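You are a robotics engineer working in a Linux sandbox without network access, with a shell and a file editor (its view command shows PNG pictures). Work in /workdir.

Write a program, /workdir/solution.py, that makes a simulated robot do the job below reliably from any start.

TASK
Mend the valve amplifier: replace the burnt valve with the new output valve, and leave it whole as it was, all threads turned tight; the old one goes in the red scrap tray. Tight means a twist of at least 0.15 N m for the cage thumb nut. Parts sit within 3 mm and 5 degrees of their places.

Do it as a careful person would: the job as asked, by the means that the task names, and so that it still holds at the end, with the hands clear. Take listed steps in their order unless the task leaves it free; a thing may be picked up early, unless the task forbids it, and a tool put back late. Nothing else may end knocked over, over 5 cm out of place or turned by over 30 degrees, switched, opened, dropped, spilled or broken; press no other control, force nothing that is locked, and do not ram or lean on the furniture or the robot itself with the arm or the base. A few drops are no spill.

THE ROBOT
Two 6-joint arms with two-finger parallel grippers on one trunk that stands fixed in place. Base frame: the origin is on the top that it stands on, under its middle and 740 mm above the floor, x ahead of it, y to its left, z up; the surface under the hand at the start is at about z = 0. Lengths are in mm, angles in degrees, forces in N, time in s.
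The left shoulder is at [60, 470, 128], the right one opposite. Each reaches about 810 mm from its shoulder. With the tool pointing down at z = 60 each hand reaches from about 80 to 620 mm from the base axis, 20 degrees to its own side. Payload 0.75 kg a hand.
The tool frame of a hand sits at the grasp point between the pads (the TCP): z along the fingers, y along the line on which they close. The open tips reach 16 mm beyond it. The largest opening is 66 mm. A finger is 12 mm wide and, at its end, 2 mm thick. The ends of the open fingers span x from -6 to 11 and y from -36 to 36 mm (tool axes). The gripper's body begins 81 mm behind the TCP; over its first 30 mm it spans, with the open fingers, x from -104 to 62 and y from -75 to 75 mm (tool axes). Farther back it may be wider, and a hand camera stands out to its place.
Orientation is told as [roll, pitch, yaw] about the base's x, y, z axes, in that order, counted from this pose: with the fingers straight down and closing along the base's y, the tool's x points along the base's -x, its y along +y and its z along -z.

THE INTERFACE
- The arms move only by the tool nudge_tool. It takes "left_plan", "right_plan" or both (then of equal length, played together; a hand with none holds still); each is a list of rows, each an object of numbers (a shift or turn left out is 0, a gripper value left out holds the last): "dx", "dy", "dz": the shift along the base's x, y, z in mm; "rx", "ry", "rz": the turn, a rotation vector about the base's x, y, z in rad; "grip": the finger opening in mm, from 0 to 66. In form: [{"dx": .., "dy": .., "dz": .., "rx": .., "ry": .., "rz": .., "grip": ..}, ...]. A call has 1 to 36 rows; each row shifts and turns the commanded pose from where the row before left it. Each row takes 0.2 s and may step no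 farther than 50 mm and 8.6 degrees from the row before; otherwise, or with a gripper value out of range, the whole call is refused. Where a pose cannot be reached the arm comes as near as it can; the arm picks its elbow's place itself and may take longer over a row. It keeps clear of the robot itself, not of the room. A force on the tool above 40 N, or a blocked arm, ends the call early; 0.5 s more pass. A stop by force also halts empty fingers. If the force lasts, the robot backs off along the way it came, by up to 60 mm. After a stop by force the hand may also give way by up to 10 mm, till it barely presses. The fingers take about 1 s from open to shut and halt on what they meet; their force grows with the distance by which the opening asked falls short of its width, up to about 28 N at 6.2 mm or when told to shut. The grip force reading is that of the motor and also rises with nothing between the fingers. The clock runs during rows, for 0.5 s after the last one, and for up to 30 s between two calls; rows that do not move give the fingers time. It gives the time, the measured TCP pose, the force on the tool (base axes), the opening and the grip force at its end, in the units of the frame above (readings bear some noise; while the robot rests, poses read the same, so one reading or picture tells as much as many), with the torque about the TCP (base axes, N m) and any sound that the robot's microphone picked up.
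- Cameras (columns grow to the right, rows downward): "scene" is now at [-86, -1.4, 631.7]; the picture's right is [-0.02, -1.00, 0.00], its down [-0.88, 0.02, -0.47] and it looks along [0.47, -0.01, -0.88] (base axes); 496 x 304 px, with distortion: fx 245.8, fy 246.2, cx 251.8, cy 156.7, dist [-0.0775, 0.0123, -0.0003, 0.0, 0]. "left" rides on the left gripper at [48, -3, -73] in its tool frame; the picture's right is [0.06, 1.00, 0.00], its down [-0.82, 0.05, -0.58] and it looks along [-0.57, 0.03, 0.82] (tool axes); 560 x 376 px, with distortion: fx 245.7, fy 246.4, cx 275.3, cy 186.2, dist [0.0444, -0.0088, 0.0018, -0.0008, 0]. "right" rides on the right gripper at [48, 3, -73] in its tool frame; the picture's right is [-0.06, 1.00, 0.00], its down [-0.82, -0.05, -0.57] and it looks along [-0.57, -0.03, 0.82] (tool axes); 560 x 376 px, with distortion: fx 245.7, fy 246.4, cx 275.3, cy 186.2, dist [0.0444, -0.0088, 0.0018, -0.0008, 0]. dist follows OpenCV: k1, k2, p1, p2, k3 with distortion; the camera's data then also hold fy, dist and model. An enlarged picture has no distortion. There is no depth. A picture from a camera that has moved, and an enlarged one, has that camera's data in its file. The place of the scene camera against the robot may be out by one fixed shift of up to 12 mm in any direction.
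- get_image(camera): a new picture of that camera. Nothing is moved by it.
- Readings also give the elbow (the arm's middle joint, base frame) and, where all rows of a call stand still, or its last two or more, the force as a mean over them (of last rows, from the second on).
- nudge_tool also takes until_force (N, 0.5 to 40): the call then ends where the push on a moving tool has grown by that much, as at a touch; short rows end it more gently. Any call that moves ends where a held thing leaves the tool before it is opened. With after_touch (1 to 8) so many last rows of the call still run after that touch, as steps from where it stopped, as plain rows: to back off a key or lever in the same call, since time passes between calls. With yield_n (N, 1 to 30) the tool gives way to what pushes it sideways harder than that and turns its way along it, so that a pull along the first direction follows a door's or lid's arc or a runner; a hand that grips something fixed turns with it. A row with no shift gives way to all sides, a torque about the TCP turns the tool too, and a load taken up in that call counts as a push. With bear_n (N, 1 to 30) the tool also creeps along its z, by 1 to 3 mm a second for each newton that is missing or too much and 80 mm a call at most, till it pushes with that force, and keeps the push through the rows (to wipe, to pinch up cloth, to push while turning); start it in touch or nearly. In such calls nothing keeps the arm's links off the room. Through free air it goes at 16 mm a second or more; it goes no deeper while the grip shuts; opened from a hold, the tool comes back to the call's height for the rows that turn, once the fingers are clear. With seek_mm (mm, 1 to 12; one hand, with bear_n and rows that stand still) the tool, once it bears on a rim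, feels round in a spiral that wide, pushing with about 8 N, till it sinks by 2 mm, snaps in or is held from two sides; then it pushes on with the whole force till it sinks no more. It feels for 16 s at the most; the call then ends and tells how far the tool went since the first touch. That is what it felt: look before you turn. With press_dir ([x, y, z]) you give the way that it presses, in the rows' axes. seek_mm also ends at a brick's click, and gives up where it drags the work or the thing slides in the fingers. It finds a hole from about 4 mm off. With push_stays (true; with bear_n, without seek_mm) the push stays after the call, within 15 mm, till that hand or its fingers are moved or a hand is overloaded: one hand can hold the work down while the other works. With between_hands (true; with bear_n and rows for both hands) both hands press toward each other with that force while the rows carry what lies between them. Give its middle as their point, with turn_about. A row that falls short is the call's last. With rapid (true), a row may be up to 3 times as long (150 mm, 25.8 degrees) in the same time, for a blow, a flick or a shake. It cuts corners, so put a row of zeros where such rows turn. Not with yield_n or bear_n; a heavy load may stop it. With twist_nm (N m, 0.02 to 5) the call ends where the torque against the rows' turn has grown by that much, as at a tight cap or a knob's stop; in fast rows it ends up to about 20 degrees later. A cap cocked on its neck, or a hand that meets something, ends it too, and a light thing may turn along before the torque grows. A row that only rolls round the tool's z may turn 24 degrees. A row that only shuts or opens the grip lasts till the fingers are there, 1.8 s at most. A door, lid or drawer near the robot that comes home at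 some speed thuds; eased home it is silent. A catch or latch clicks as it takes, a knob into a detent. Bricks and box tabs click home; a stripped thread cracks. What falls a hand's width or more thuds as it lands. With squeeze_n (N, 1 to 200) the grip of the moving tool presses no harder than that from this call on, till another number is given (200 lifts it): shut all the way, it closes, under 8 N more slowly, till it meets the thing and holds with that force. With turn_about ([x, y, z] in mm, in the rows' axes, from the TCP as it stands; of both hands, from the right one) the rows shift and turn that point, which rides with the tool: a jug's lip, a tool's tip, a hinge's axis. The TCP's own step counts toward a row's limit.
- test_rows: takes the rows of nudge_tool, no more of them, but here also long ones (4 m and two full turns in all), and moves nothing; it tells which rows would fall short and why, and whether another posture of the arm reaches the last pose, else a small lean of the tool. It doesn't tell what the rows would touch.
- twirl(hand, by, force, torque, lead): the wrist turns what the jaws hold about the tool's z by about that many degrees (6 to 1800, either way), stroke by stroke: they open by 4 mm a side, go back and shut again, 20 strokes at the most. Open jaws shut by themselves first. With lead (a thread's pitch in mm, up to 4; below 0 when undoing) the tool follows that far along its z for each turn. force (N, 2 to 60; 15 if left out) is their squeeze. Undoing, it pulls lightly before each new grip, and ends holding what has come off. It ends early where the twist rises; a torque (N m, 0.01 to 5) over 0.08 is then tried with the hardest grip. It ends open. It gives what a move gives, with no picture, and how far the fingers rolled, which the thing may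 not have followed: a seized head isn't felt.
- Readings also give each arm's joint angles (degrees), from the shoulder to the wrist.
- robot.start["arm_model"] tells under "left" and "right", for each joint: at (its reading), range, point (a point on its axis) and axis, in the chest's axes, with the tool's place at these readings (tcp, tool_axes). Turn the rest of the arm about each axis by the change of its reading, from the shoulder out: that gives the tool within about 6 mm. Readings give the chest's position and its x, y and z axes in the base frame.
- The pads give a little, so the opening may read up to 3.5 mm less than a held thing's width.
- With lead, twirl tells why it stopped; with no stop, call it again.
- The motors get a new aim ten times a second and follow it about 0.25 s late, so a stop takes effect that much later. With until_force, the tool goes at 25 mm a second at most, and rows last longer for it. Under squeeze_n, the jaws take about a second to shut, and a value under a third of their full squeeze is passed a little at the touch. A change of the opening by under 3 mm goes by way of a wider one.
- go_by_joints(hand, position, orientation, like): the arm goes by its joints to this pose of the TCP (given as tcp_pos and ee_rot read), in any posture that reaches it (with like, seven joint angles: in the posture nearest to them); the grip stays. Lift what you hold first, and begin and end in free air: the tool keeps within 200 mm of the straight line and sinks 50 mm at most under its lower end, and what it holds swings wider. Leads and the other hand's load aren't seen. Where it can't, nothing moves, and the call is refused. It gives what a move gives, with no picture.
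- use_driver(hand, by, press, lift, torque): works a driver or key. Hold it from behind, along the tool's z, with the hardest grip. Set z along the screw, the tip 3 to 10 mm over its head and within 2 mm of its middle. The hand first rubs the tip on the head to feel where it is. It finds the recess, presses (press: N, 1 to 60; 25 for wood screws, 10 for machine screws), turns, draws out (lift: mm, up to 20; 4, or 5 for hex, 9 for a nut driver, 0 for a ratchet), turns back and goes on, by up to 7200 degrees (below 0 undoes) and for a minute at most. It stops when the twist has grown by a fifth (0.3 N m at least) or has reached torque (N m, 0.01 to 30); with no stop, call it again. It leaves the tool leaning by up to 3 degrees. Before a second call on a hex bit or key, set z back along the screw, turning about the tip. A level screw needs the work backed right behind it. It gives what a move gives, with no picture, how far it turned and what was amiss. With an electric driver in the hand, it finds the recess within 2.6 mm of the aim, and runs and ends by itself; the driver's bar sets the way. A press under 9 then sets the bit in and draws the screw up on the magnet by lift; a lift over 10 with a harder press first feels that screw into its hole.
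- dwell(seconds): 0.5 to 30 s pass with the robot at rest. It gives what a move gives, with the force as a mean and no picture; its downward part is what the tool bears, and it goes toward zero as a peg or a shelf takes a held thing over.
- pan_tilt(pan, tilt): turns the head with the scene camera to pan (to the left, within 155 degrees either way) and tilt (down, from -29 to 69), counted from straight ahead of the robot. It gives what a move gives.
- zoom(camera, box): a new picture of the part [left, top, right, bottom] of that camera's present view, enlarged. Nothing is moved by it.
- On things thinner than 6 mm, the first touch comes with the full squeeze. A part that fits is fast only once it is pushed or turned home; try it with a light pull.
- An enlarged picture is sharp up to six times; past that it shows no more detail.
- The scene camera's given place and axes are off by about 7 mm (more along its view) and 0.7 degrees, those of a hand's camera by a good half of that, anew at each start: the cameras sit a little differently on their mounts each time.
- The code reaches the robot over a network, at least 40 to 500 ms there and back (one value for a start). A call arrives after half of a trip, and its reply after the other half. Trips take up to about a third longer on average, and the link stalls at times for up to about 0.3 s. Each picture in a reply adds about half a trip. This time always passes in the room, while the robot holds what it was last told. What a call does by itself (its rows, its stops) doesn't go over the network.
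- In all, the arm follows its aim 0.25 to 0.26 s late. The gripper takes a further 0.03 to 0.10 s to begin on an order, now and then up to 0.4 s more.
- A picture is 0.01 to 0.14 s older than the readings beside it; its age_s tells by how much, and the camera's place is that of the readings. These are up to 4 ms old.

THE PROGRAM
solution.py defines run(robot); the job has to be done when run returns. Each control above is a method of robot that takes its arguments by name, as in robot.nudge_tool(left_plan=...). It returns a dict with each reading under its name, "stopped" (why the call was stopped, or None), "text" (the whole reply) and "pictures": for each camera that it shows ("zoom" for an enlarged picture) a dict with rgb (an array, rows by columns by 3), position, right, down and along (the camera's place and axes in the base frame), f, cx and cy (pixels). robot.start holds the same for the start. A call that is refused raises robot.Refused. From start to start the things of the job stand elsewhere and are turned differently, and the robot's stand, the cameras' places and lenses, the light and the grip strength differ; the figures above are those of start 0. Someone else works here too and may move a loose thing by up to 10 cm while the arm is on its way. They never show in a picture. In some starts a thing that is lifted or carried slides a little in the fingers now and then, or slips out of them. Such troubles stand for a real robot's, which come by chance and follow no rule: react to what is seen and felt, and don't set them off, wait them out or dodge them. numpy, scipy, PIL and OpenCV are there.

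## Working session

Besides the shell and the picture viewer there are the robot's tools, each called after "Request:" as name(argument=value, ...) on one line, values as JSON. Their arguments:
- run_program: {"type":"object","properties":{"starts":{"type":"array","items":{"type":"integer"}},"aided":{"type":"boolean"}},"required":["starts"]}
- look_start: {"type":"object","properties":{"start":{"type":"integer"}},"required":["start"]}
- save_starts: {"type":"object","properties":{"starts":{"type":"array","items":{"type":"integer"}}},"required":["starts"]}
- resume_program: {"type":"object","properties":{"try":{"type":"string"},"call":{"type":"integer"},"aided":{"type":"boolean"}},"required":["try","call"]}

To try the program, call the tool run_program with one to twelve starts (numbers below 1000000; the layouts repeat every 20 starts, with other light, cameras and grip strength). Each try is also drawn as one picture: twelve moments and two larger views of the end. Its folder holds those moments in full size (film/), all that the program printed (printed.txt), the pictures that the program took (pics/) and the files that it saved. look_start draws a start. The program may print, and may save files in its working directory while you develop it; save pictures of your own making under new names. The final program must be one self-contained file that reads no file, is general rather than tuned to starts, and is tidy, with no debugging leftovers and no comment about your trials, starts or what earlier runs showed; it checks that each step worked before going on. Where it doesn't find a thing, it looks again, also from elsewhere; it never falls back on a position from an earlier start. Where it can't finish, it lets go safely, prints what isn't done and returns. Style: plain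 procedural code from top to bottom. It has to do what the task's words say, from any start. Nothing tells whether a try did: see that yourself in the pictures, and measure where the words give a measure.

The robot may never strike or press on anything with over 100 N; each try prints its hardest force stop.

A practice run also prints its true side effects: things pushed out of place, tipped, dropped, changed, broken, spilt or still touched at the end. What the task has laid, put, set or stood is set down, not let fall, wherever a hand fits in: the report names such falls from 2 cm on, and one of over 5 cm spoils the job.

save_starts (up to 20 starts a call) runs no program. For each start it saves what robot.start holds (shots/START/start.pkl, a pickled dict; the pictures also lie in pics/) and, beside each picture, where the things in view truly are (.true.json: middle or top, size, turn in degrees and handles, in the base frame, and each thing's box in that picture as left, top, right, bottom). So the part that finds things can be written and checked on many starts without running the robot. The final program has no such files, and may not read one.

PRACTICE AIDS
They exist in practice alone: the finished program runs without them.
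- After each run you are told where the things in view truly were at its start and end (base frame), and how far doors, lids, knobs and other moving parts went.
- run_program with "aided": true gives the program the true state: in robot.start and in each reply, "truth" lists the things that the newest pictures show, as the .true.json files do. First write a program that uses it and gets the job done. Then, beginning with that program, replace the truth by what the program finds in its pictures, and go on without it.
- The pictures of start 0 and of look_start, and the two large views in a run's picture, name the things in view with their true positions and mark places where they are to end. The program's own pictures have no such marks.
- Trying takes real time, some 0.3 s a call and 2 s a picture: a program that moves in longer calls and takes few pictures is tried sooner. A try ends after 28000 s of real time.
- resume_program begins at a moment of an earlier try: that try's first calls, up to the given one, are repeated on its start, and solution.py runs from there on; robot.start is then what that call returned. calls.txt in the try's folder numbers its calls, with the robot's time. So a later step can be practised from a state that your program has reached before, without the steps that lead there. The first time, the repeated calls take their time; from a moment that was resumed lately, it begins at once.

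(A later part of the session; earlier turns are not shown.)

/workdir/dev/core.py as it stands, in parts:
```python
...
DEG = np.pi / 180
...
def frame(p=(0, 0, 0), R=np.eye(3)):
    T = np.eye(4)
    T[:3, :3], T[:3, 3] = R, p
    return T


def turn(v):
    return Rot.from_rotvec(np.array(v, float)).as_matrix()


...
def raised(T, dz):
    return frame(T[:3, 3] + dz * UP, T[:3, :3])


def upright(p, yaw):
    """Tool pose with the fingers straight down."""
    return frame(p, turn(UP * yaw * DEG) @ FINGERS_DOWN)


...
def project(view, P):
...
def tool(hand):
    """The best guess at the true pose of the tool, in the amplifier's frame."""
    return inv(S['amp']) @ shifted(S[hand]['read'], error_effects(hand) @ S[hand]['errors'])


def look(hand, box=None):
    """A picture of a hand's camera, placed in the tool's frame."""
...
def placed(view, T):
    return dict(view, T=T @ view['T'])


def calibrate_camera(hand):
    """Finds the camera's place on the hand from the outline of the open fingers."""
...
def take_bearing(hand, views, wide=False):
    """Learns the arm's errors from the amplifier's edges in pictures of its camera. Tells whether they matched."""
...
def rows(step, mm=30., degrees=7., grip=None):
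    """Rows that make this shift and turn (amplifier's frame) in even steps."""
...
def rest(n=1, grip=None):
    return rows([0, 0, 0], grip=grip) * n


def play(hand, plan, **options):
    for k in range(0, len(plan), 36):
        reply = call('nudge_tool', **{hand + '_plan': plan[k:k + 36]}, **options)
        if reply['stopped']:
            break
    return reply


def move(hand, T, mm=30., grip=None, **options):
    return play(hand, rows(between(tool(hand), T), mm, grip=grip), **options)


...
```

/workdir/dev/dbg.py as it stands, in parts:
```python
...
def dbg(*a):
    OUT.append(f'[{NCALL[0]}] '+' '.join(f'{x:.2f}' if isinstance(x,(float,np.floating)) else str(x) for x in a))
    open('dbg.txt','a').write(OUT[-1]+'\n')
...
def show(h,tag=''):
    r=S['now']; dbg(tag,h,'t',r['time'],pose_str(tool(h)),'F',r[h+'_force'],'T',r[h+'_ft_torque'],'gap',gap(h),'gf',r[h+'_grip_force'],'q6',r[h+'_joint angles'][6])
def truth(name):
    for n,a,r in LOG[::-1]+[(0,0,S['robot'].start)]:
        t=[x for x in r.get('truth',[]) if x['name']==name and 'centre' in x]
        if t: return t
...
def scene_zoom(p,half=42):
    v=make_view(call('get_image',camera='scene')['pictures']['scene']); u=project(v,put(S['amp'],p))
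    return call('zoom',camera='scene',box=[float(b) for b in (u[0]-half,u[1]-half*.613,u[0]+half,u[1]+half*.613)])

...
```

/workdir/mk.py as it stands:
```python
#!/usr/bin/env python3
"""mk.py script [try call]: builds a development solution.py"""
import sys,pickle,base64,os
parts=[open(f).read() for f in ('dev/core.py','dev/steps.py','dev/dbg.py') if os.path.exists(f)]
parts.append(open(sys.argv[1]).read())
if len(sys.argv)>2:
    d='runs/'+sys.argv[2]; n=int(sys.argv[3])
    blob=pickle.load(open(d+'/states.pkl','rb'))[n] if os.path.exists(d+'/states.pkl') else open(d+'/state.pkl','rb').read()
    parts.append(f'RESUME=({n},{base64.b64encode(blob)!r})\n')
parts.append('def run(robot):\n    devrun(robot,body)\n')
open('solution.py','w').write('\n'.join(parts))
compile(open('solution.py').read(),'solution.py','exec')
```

View /workdir/pics/m.png

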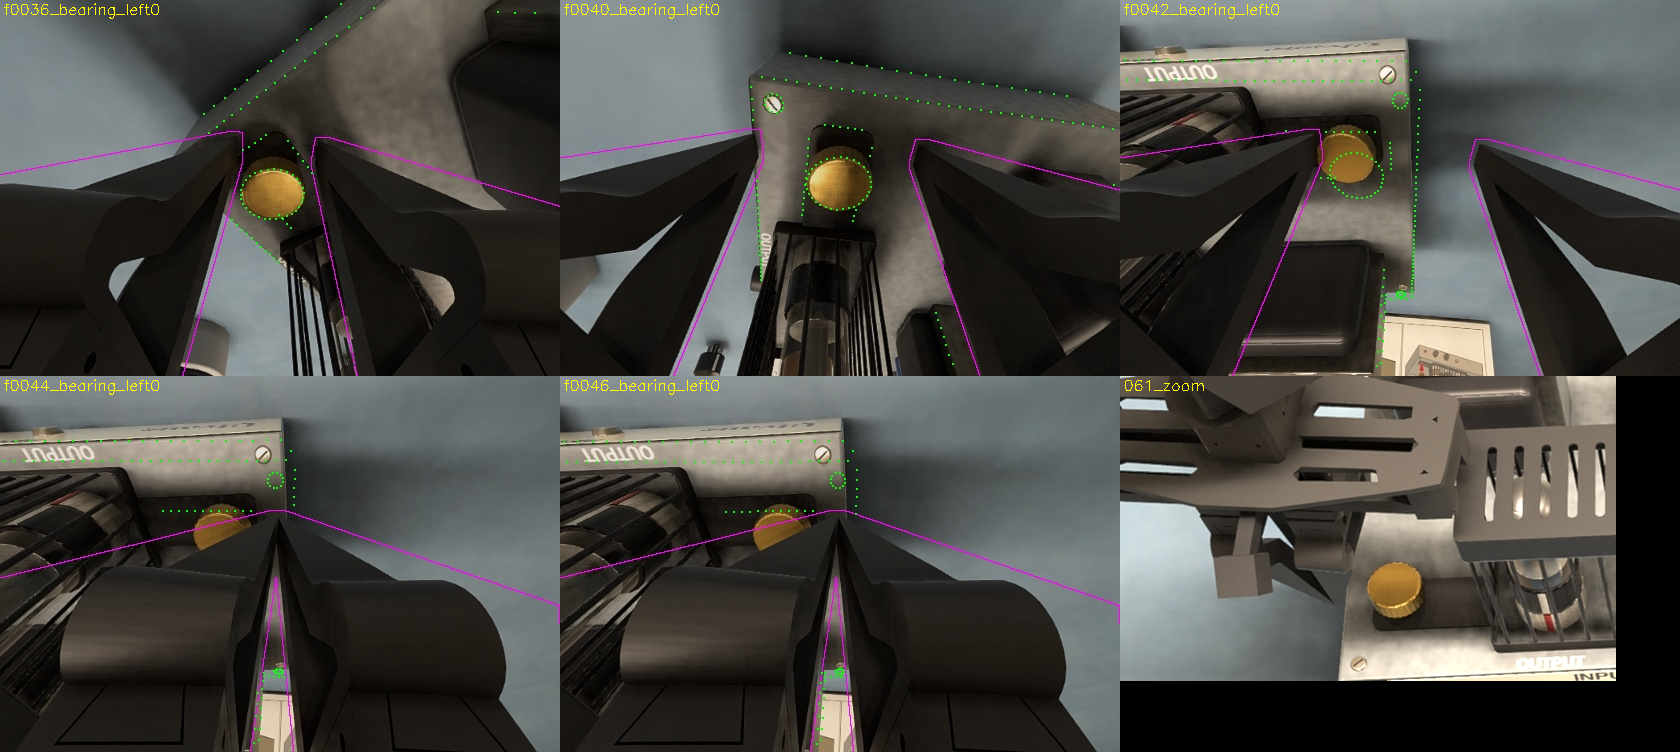

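View /workdir/runs/008_start0/film.png

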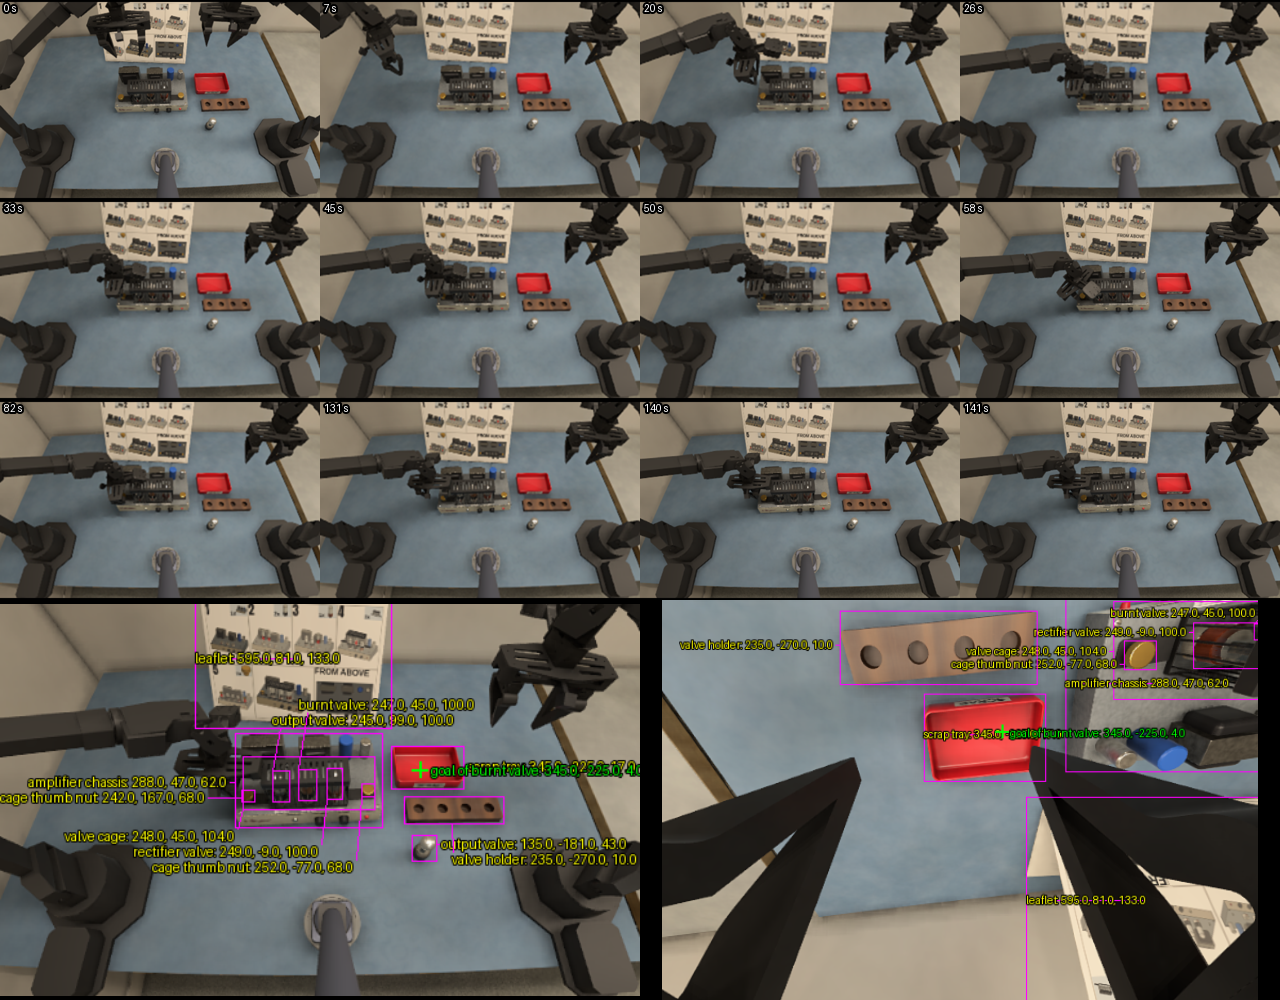

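```bash
cd /workdir; cat > dev/e6.py <<'EOF'
def body():
    h='left'
    play(h,rows([0.7,0,8],grip=31)+rest(2)); show(h)
    for sgn in (-1,1):
        for i in range(7):
            play(h,rows([0,0,0,0,0,sgn*8*DEG],degrees=8.5)+rest(1)); show(h)
        take_bearing(h,[look(h)]); scene_zoom([0,122,120])
        play(h,rows([0,0,0,0,0,-sgn*56*DEG])+rest(1)); show(h,'back')
    dbg(truth('amplifier chassis'))
    # side view of the nut and the fingers
    move('right',upright([-30,-260,200],60)); calibrate_camera('right')
    G=frame([-20,-190,100],turn([40*DEG,0,0])@upright([0,0,0],90)[:3,:3])
    move('right',raised(G,40)); take_bearing('right',[look('right')],True)
    move('right',G); v=look('right'); take_bearing('right',[v])
    u=project(placed(v,tool('right')),[0,-122,66]); look('right',(u[0]-50,u[1]-34,u[0]+50,u[1]+34))
EOF
./mk.py dev/e6.py 007_start0 34
```

```text
(no output)
```

Request:
resume_program(try="007_start0", call=34, aided=true)

```text
start 0: the program ran to its end; ended at 95 s after 30 calls; force stops 0; side effects: none; picture: runs/009_start0/film.png
truly, at the start (base frame, mm): valve cage middle [252.0, 50.0, 104.0], turned -90.0 degrees; output valve middle [252.0, 104.0, 100.0], turned -90.0 degrees; output valve middle [135.0, -181.0, 43.0], turned 143.0 degrees; rectifier valve middle [252.0, -4.0, 100.0], turned -90.0 degrees; cage thumb nut middle [252.0, 172.0, 68.0], turned -90.0 degrees; cage thumb nut middle [252.0, -72.0, 68.0], turned -90.0 degrees; burnt valve middle [252.0, 50.0, 100.0], turned -90.0 degrees; red scrap tray top [345.0, -225.0, 4.0], turned -90.0 degrees; amplifier chassis middle [293.0, 50.0, 62.0], turned -90.0 degrees; scrap tray middle [345.0, -225.0, 17.0], turned -90.0 degrees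; valve holder middle [235.0, -270.0, 10.0], turned 0.0 degrees; leaflet middle [595.0, 81.0, 133.0], turned -95.0 degrees
truly, at the end (base frame, mm): valve cage middle [252.0, 50.0, 104.0], turned -90.0 degrees; output valve middle [252.0, 104.0, 100.0], turned -90.0 degrees; output valve middle [135.0, -181.0, 43.0], turned 143.0 degrees; rectifier valve middle [252.0, -4.0, 100.0], turned -90.0 degrees; cage thumb nut middle [252.0, 172.0, 68.0], turned -90.0 degrees; cage thumb nut middle [252.0, -72.0, 68.0], turned -90.0 degrees; burnt valve middle [252.0, 50.0, 100.0], turned -90.0 degrees; red scrap tray top [345.0, -225.0, 4.0], turned -90.0 degrees; amplifier chassis middle [293.0, 50.0, 62.0], turned -90.0 degrees; valve holder middle [235.0, -270.0, 10.0], turned 0.0 degrees; scrap tray middle [345.0, -225.0, 17.0], turned -90.0 degrees; leaflet middle [595.0, 81.0, 133.0], turned -95.0 degrees
```

```bash
cd /workdir; ls; ls dev runs; wc -l dev/*.py mk.py; cat dev/core.py
```

```text
dev
mk.py
mont.py
pics
runs
shots
solution.py
start0
dev:
ba0.py
ba1.py
core.py
dbg.py
e1.py
e2.py
e3.py
e4.py
e5.py
e6.py
fin.pkl
fin1.py
fin2.pkl
fin2.py
kin1.py
lib0.py
res1.pkl
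res2.pkl
t1.py
trk.py
vt.py

runs:
002_start1
003_start16
004_start0
005_start0
005_start8
006_start28
006_start7
006_start9
007_start0
008_start0
009_start0
   28 dev/ba0.py
   41 dev/ba1.py
  452 dev/core.py
   59 dev/dbg.py
   20 dev/e1.py
   26 dev/e2.py
   16 dev/e3.py
   26 dev/e4.py
    9 dev/e5.py
   15 dev/e6.py
   46 dev/fin1.py
   69 dev/fin2.py
   36 dev/kin1.py
   47 dev/lib0.py
   16 dev/t1.py
  119 dev/trk.py
   48 dev/vt.py
   12 mk.py
 1085 total
import cv2
import numpy as np
from scipy.spatial.transform import Rotation as Rot

S = {}                                   # everything that is learnt during one run
SIDE = {'left': 1, 'right': -1}
DEG = np.pi / 180
UP = np.array([0., 0., 1.])
FINGERS_DOWN = np.diag([-1., 1., -1.])


class GiveUp(Exception):
    """A step could not be done."""


# ---------------------------------------------------------------- frames

def frame(p=(0, 0, 0), R=np.eye(3)):
    T = np.eye(4)
    T[:3, :3], T[:3, 3] = R, p
    return T


def turn(v):
    return Rot.from_rotvec(np.array(v, float)).as_matrix()


def inv(T):
    return frame(-T[:3, :3].T @ T[:3, 3], T[:3, :3].T)


def put(T, P):
    return np.asarray(P, float) @ T[:3, :3].T + T[:3, 3]


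def shifted(T, x, pivot=None):
    """T shifted by x[:3] and turned by the rotation vector x[3:] about the pivot."""
    pivot = T[:3, 3] if pivot is None else pivot
    R = turn(x[3:])
    return frame(pivot + R @ (T[:3, 3] - pivot) + x[:3], R @ T[:3, :3])


def between(A, B):
    """The shift and the turn that take A to B."""
    return np.r_[B[:3, 3] - A[:3, 3], Rot.from_matrix(B[:3, :3] @ A[:3, :3].T).as_rotvec()]


def raised(T, dz):
    return frame(T[:3, 3] + dz * UP, T[:3, :3])


def upright(p, yaw):
    """Tool pose with the fingers straight down."""
    return frame(p, turn(UP * yaw * DEG) @ FINGERS_DOWN)


def wrap(angle):
    return (angle + 180) % 360 - 180


def yaw_of(T):
    """Turn of a thing, or of a tool that points down, about the vertical."""
    return np.degrees(np.arctan2(-T[0, 1], T[1, 1]))


def spread(mm, degrees):
    return np.diag(np.r_[np.ones(3) * mm, np.ones(3) * np.multiply(degrees, DEG)] ** 2)


# ---------------------------------------------------------------- pictures

def make_view(picture):
    R = Rot.from_matrix(np.array([picture['right'], picture['down'], picture['along']], float).T).as_matrix()
    rgb = np.ascontiguousarray(picture['rgb'])
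    return dict(T=frame(picture['position'], R), f=np.array([picture['f'], picture.get('fy', picture['f'])]),
                c=np.array([picture['cx'], picture['cy']]), dist=np.array(picture.get('dist', np.zeros(5)), float),
                rgb=rgb, im=16 * np.sqrt(cv2.GaussianBlur(rgb.astype(np.float32), (0, 0), 0.6) + 4),
                hidden=np.zeros(rgb.shape[:2], bool))


def project(view, P):
    q = (np.asarray(P, float) - view['T'][:3, 3]) @ view['T'][:3, :3]
    depth = np.maximum(q[..., 2], 0.45 * np.hypot(q[..., 0], q[..., 1]) + 1e-6)
    x, y = q[..., 0] / depth, q[..., 1] / depth
    k1, k2, p1, p2, k3 = view['dist']
    r = x * x + y * y
    g = 1 + r * (k1 + r * (k2 + r * k3))
    return np.stack([x * g + 2 * p1 * x * y + p2 * (r + 2 * x * x),
                     y * g + p1 * (r + 2 * y * y) + 2 * p2 * x * y], -1) * view['f'] + view['c']


def rays(view, uv):
    K = np.array([[view['f'][0], 0, view['c'][0]], [0, view['f'][1], view['c'][1]], [0, 0, 1]])
    n = cv2.undistortPoints(np.asarray(uv, float).reshape(-1, 1, 2), K, view['dist']).reshape(-1, 2)
    return np.c_[n, np.ones(len(n))] @ view['T'][:3, :3].T


def at_height(view, uv, z):
    eye, d = view['T'][:3, 3], rays(view, uv)
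    return eye + d * ((z - eye[2]) / d[:, 2])[:, None]


def sample(image, uv):
    uv = np.asarray(uv, np.float32)
    flat = uv.reshape(-1, uv.shape[-2], 2)
    out = cv2.remap(image, flat[..., 0], flat[..., 1], cv2.INTER_LINEAR, borderMode=cv2.BORDER_REPLICATE)
    return out.reshape(uv.shape[:-1] + image.shape[2:])


def in_sight(view, uv, margin=3):
    h, w = view['hidden'].shape
    u, v = uv[..., 0], uv[..., 1]
    inside = (u > margin) & (u < w - 1 - margin) & (v > margin) & (v < h - 1 - margin)
    return inside & ~view['hidden'][np.clip(v, 0, h - 1).astype(int), np.clip(u, 0, w - 1).astype(int)]


def hide(view, P, margin=4):
    """Leaves out of the view what lies behind the hull of the points P."""
    mask = np.zeros(view['hidden'].shape, np.uint8)
    cv2.fillConvexPoly(mask, cv2.convexHull(np.round(project(view, P)).astype(np.int32)), 1)
    view['hidden'] = view['hidden'] | (cv2.dilate(mask, np.ones((2 * margin + 1,) * 2)) > 0)


# ---------------------------------------------------------------- shapes: rows of edge points and their directions

def line(a, b, n):
    a, b = np.array(a, float), np.array(b, float)
    t = (np.arange(n) + 0.5) / n
    return np.c_[a + t[:, None] * (b - a), np.tile((b - a) / np.linalg.norm(b - a), (n, 1))]


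def ring(centre, r, n, start=0., sweep=360.):
    a = (start + sweep * (np.arange(n) + 0.5) / n) * DEG
    return np.c_[centre[0] + r * np.cos(a), centre[1] + r * np.sin(a), np.full(n, float(centre[2])),
                 -np.sin(a), np.cos(a), np.zeros(n)]


def oblong(x0, x1, y0, y1, z, nx, ny, cut=2):
    return ([line((x, y0 + cut, z), (x, y1 - cut, z), ny) for x in (x0, x1)]
            + [line((x0 + cut, y, z), (x1 - cut, y, z), nx) for y in (y0, y1)])


def corners(box):
    return np.array([[x, y, z] for x in box[0:2] for y in box[2:4] for z in box[4:6]], float)


def unblocked(E, eye, boxes):
    """The edge points that no box (x0, x1, y0, y1, z0, z1) hides from the eye."""
    boxes = np.array(boxes, float)[:, None]
    d = eye - E[:, :3]
    d = np.where(np.abs(d) < 1e-6, 1e-6, d)
    a, b = (boxes[..., 0::2] + 1.2 - E[:, :3]) / d, (boxes[..., 1::2] - 1.2 - E[:, :3]) / d
    near, far = np.minimum(a, b).max(-1), np.maximum(a, b).min(-1)
    return E[~((near < far) & (far > 0) & (near < 1)).any(0)]


STUD_Y = 122.
DECK = 56.
CAGE_BOX = (-27, 27, -80, 80, DECK, 152)
TRANSFORMERS = ((84.45, 114.5, 46.3, 130., DECK, 123.), (84.35, 114.3, -51., 14.8, DECK, 111.))
AMP_BOXES = ((-36, 132, -150, 150, 3, 55), (70, 129, 56, 119, DECK, 114), (72, 125, -43, 6, DECK, 104),
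             (88, 112, -97, -73, DECK, 110), (92, 108, -135, -119, DECK, 101)) + TRANSFORMERS


def cage_edges():
    E = oblong(-27.1, 27.1, -80.1, 80.1, 152, 12, 36, 5) + oblong(-27.1, 27.1, -80.1, 80.1, 137.1, 8, 24, 5)
    for s in (1, -1):
        E += [line((x, s * 84, 56.6), (x, s * 131, 56.6), 12) for x in (-13.25, 13.25)]
        E.append(line((-9, s * 136.3, 56.6), (9, s * 136.3, 56.6), 6))
    return E


def amp_shape(eye):
    """The amplifier, with the parts that are on it now; the origin is on the table under the middle socket."""
    E = oblong(-35.8, 132.5, -150, 150, 55.2, 40, 70) + oblong(-35.8, 132.5, -150, 150, 3.4, 20, 35)
    E += [ring((x, y, DECK), 3.45, 12) for x in (-27.45, 124.15) for y in (-141.25, 141.25)]
    for x0, x1, y0, y1, _, top in TRANSFORMERS:
        E += oblong(x0, x1, y0, y1, top, 7, 18)
        E += [line((x, y, 60), (x, y, top - 2), 10) for x in (x0, x1) for y in (y0, y1)]
    E += [ring((100.3, -84.3, 111.8), 14.6, 24), ring((100.6, -127.3, 102.4), 10.3, 16)]
    boxes = list(AMP_BOXES)
    if S['cage_on']:
        E += cage_edges()
        boxes.append(CAGE_BOX)
    else:
        boxes += [(-15, 15, y - 15, y + 15, DECK, 143) for y in S['valves_in']]
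    for s in S['nuts_on']:
        E.append(ring((0, s * STUD_Y, 76.3), 11.9, 32))
        boxes.append((-11, 11, s * STUD_Y - 11, s * STUD_Y + 11, 66, 76))
    return unblocked(np.vstack(E), eye, boxes)


def finger_shape(gap):
    E = []
    for s in (1, -1):
        E += [line((7.7, s * (gap / 2 + .1), 16), (0.1, s * gap / 2, 15.45), 10),
              line((-0.88, s * (gap / 2 - .05), 15.4), (-22.93, s * (gap / 2 + 6.08), -45), 40)[1:],
              line((8.63, s * (gap / 2 + 1.93), 16), (15.96, s * (gap / 2 + 17.22), -20), 30)[1:]]
    return np.vstack(E)


FINGER_HULL = np.array([[9, 0, 16], [-1, 0, 16], [9, 2, 16], [-28, 7.6, -60], [16, 17.2, -20], [22, 45, -45],
                        [0, 45, -62], [0, 7.6, -62]])


# ---------------------------------------------------------------- fitting shapes to pictures

def picture_edges(view, T, E):
    uv = project(view, put(T, E[:, :3]))
    t = project(view, put(T, E[:, :3] + 0.5 * E[:, 3:])) - uv
    return uv, t / (np.linalg.norm(t, axis=1)[:, None] + 1e-9)


def nearest_edges(view, T, shape, reach):
    """For each edge point of the shape: the edge next to it in the picture, its normal, and a weight."""
    E = shape(put(inv(T), view['T'][:3, 3]))
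    uv, t = picture_edges(view, T, E)
    ok = in_sight(view, uv)
    E, uv, t = E[ok], uv[ok], t[ok]
    n = np.c_[-t[:, 1], t[:, 0]]
    if not len(E):
        return E[:, :3], uv, n, np.zeros(0)
    s = np.arange(-reach - 1.5, reach + 1.51, 0.5)
    profile = sum(sample(view['im'], (uv + k * t)[:, None] + s[None, :, None] * n[:, None]) for k in (-1, 0, 1)) / 3
    g, s = np.linalg.norm(profile[:, 4:] - profile[:, :-4], axis=2) / 2, s[2:-2]
    peak = (g[:, 1:-1] >= g[:, :-2]) & (g[:, 1:-1] > g[:, 2:])
    merit = peak * np.sqrt(g[:, 1:-1]) * np.exp(-0.5 * (s[1:-1] / (0.7 * reach)) ** 2)
    i, k = merit.argmax(1) + 1, np.arange(len(E))
    before, best, after = g[k, i - 1], g[k, i], g[k, i + 1]
    offset = np.clip(s[i] + 0.25 * (before - after) / np.minimum(before - 2 * best + after, -1e-6), -reach, reach)
    return E[:, :3], uv + offset[:, None] * n, n, np.clip((best - 2) / 8, 0, 1) * (merit.max(1) > 0)


def fit(views, shape, T0, cov, pivot=None, reaches=(8, 5, 3, 2, 2), x=np.zeros(6)):
    """Pose of a shape from its edges in the views, with T0 and cov as what was known before.
    Gives the pose, its step x from T0, the share of edges that match, and the information of the pictures."""
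    L = np.linalg.cholesky(cov + spread(1e-4, 1e-4))
    z = np.linalg.solve(L, x)
    for reach in reaches:
        found = [(view,) + nearest_edges(view, shifted(T0, L @ z, pivot), shape, reach) for view in views]
        weight = np.concatenate([f[4] for f in found])
        if len(weight) < 12:
            return dict(T=T0, x=np.zeros(6), score=0., count=0, info=np.zeros((6, 6)))

        def misses(step):
            T = shifted(T0, step, pivot)
            return np.concatenate([((project(v, put(T, P)) - uv) * n).sum(1) for v, P, uv, n, _ in found])

        for _ in range(3):
            r = misses(L @ z)
            J = np.stack([(misses(L @ z + e * h) - r) / h for e, h in zip(np.eye(6), [.01] * 3 + [1e-4] * 3)], 1)
            W = weight / (1 + (r / (0.25 * reach)) ** 2) ** 2 / 2
            info = J.T @ (J * W[:, None])
            z = z - np.linalg.solve(L.T @ info @ L + np.eye(6), L.T @ J.T @ (W * r) + z)
    match = weight * np.exp(-misses(L @ z) ** 2)
    return dict(T=shifted(T0, L @ z, pivot), x=L @ z, score=match.mean(), count=len(weight), info=info)


def edge_maps(view, blur):
    """For twelve directions: how much of an edge of that direction lies near each pixel."""
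    im = cv2.GaussianBlur(view['im'], (0, 0), 0.8)
    gx, gy = cv2.Sobel(im, -1, 1, 0) / 8, cv2.Sobel(im, -1, 0, 1) / 8
    maps = []
    for a in np.arange(12) * np.pi / 12:
        along = np.linalg.norm(gx * np.cos(a) + gy * np.sin(a), axis=2)
        across = np.linalg.norm(gy * np.cos(a) - gx * np.sin(a), axis=2)
        m = np.clip((across - 2 * along - 1) / 5, 0, 1).astype(np.float32)
        m[view['hidden']] = 0.1
        m = cv2.GaussianBlur(cv2.dilate(m, np.ones((3, 3))), (0, 0), blur)
        maps.append(m - 0.5 * cv2.GaussianBlur(m, (0, 0), 12))
    return np.pad(np.array(maps), ((0, 0), (1, 1), (1, 1)))


def best_steps(view, shape, T0, steps, pivot, apart, n, blur=1.5):
    """The n steps from T0, a way apart from each other, at which the shape lies best on the picture's edges."""
    maps = edge_maps(view, blur)
    E = shape(put(inv(T0), view['T'][:3, 3]))
    E = E[::max(1, len(E) // 200)]
    P, D = put(T0, E[:, :3]) - pivot, E[:, 3:] @ T0[:3, :3].T
    merit = []
    for part in np.array_split(steps, len(steps) // 1500 + 1):
        R = Rot.from_rotvec(part[:, 3:]).as_matrix().transpose(0, 2, 1)
        Q = P @ R + pivot + part[:, None, :3]
        uv = project(view, Q)
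        t = project(view, Q + 0.5 * D @ R) - uv
        way = np.round(np.arctan2(t[..., 1], t[..., 0]) * 12 / np.pi).astype(int) % 12
        merit.append(maps[way, np.clip(uv[..., 1] + 1.5, 0, maps.shape[1] - 1).astype(int),
                          np.clip(uv[..., 0] + 1.5, 0, maps.shape[2] - 1).astype(int)].sum(1))
    merit, best = np.concatenate(merit), []
    for _ in range(n):
        best.append(steps[merit.argmax()])
        merit[np.linalg.norm((steps - best[-1]) / apart, axis=1) < 1] = -np.inf
    return best


def lattice(*axes):
    return np.stack(np.meshgrid(*[np.atleast_1d(a) for a in axes], indexing='ij'), -1).reshape(-1, len(axes)) * 1.


def span(half, step):
    return np.arange(-half, half + step / 2, step)


# ---------------------------------------------------------------- the robot, and where its hands truly are

def call(name, **arguments):
    reply = getattr(S['robot'], name)(**arguments)
    if 'left_tcp_pos' in reply:
        S['now'] = reply
        for hand in SIDE:
            R = Rot.from_euler('xyz', reply[hand + '_ee_rot'], degrees=True).as_matrix() @ FINGERS_DOWN
            S[hand]['read'] = frame(reply[hand + '_tcp_pos'] + S[hand]['bias'], R)
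    return reply


def gap(hand):
    return S['now'][hand + '_finger_gap']


def nominal_mount(hand):
    s = SIDE[hand]
    axes = [[0.0599 * s, 0.9982, 0], [-0.8168, 0.049 * s, -0.575], [-0.574, 0.0344 * s, 0.8182]]
    return frame((47.7, -2.9 * s, -73.9), Rot.from_matrix(np.array(axes).T).as_matrix())


def joint_axes(hand, angles):
    """Axes and points of the six joints and the pose of the tool, in the base frame, at these joint angles."""
    model, T, axes, points = S['arm_model'][hand], frame(S['chest']), [], []
    for j in (0, 1, 3, 4, 5, 6):
        axis = np.array(model['axis'][j]) / np.linalg.norm(model['axis'][j])
        axes.append(T[:3, :3] @ axis)
        points.append(put(T, model['point'][j]))
        T = shifted(T, np.r_[0, 0, 0, axes[-1] * (angles[j] - model['at'][j]) * DEG], points[-1])
    return np.array(axes), np.array(points), T @ frame(model['tcp'], np.array(model['tool_axes']).T)


# The errors of an arm: joint offsets, the shift and turn of its foot and of its tool, and what is left locally.
ERROR_SIZES = np.r_[np.array([1.5, 1.5, 1.5, 3.5, 3, 3]) * DEG, [10] * 3, [1 * DEG] * 3, [1] * 3, [.3 * DEG] * 3,
                    [1] * 3, [.25 * DEG] * 3]


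def error_effects(hand):
    """How each error of the arm shifts and turns its tool, at the present readings."""
    axes, points, _ = joint_axes(hand, S['now'][hand + '_joint angles'])
    tcp, R, Z = S[hand]['read'][:3, 3], S[hand]['read'][:3, :3], np.zeros((3, 3))
    return np.hstack([np.vstack([np.cross(axes, tcp - points).T, axes.T]),
                      np.block([[np.eye(3), np.cross(np.eye(3), tcp - points[0]).T], [Z, np.eye(3)]]),
                      np.block([[R, Z], [Z, R]]), np.eye(6)])


def tool(hand):
    """The best guess at the true pose of the tool, in the amplifier's frame."""
    return inv(S['amp']) @ shifted(S[hand]['read'], error_effects(hand) @ S[hand]['errors'])


def look(hand, box=None):
    """A picture of a hand's camera, placed in the tool's frame."""
    reply = call('zoom', camera=hand, box=[float(b) for b in box]) if box else call('get_image', camera=hand)
    view = make_view(reply['pictures']['zoom' if box else hand])
    S[hand]['read'] = view['T'] @ inv(nominal_mount(hand))
    S[hand]['bias'] += 0.4 * np.clip(S[hand]['read'][:3, 3] - S['now'][hand + '_tcp_pos'] - S[hand]['bias'], -1, 1)
    view['T'] = S[hand]['mount']
    for s in (1, -1):
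        hide(view, (FINGER_HULL + [0, gap(hand) / 2, 0]) * [1, s, 1])
    return view


def placed(view, T):
    return dict(view, T=T @ view['T'])


def calibrate_camera(hand):
    """Finds the camera's place on the hand from the outline of the open fingers."""
    view = look(hand)
    view['hidden'][:] = False
    E, mount = finger_shape(gap(hand)), nominal_mount(hand)
    fits = [fit([dict(view, T=mount)], lambda eye: E, np.eye(4), spread(4, .3), mount[:3, 3], (10, 6, 3, 2, 2), x)
            for x in lattice(span(5, 5), span(5, 5), (-3, 3), 0, 0, 0)]
    best = max(fits, key=lambda f: f['score'])
    S[hand]['mount'] = inv(best['T']) @ mount
    dbg('mount', hand, best['score'], best['x'][:3], best['x'][3:] / DEG)
    return best['score'] > 0.6


def take_bearing(hand, views, wide=False):
    """Learns the arm's errors from the amplifier's edges in pictures of its camera. Tells whether they matched."""
    H = S[hand]
    way = between(H['last_bearing'], H['read'])
    keep = np.exp(-0.002 - np.linalg.norm(way[:3]) / 150 - np.linalg.norm(way[3:]) / 2)
    fade = np.r_[np.ones(18), np.full(6, keep)]
    H['errors'], H['last_bearing'] = H['errors'] * fade, H['read']
    H['cov'] = H['cov'] * np.outer(fade, fade) + np.diag((1 - fade ** 2) * ERROR_SIZES ** 2)
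    J = np.kron(np.eye(2), S['amp'][:3, :3].T) @ error_effects(hand)
    T, cov = tool(hand), J @ H['cov'] @ J.T
    views, tcp, eye = [placed(v, T) for v in views], T[:3, 3], put(T, H['mount'][:3, 3])
    if wide:
        turns = span(8, 1) * DEG
        starts = []
        for offset in ((0, 0, 0), (9, 9, 0), (9, -9, 0), (-9, 9, 0), (-9, -9, 0)):
            steps = best_steps(views[0], amp_shape, frame(offset), lattice(0, 0, 0, turns, turns, turns), eye, .045, 2)
            starts += [between(frame(tcp), shifted(frame(tcp + offset), x, eye)) for x in steps]
        best = max((fit(views, amp_shape, np.eye(4), cov, tcp, x=x) for x in starts), key=lambda f: f['score'])
    else:
        best = max((fit(views, amp_shape, np.eye(4), cov, tcp, reaches) for reaches in ((3, 2, 2), (8, 5, 3, 2, 2))),
                   key=lambda f: f['score'])
    good = best['score'] > 0.5 and best['count'] > 40
    if good:
        gain = H['cov'] @ J.T @ np.linalg.inv(cov)
        step = between(T, inv(best['T']) @ T)
        H['errors'] = H['errors'] + gain @ step
        H['cov'] = H['cov'] - gain @ (cov - np.linalg.inv(np.linalg.inv(cov) + best['info'])) @ gain.T
    dbg_fit('bearing ' + hand, views, amp_shape, best)
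    return good


# ---------------------------------------------------------------- moving

def rows(step, mm=30., degrees=7., grip=None):
    """Rows that make this shift and turn (amplifier's frame) in even steps."""
    step = np.r_[step, np.zeros(6 - len(step))]
    n = int(max(1, np.ceil(np.linalg.norm(step[:3]) / mm), np.ceil(np.linalg.norm(step[3:]) / DEG / degrees)))
    values = (step.reshape(2, 3) @ S['amp'][:3, :3].T).ravel() / n
    row = dict(zip(('dx', 'dy', 'dz', 'rx', 'ry', 'rz'), values.tolist()))
    if grip is not None:
        row['grip'] = float(grip)
    return [dict(row) for _ in range(n)]


def rest(n=1, grip=None):
    return rows([0, 0, 0], grip=grip) * n


def play(hand, plan, **options):
    for k in range(0, len(plan), 36):
        reply = call('nudge_tool', **{hand + '_plan': plan[k:k + 36]}, **options)
        if reply['stopped']:
            break
    return reply


def move(hand, T, mm=30., grip=None, **options):
    return play(hand, rows(between(tool(hand), T), mm, grip=grip), **options)


def begin(robot):
    S.clear()
    S.update(robot=robot, arm_model=robot.start['arm_model'], chest=robot.start['chest position'], amp=np.eye(4),
             cage_on=True, nuts_on={1, -1}, valves_in={-54, 0, 54})
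    for hand in SIDE:
        S[hand] = dict(errors=np.zeros(24), cov=np.diag(ERROR_SIZES ** 2), mount=nominal_mount(hand),
                       bias=np.zeros(3), last_bearing=np.eye(4))
    call('dwell', seconds=0.5)
```

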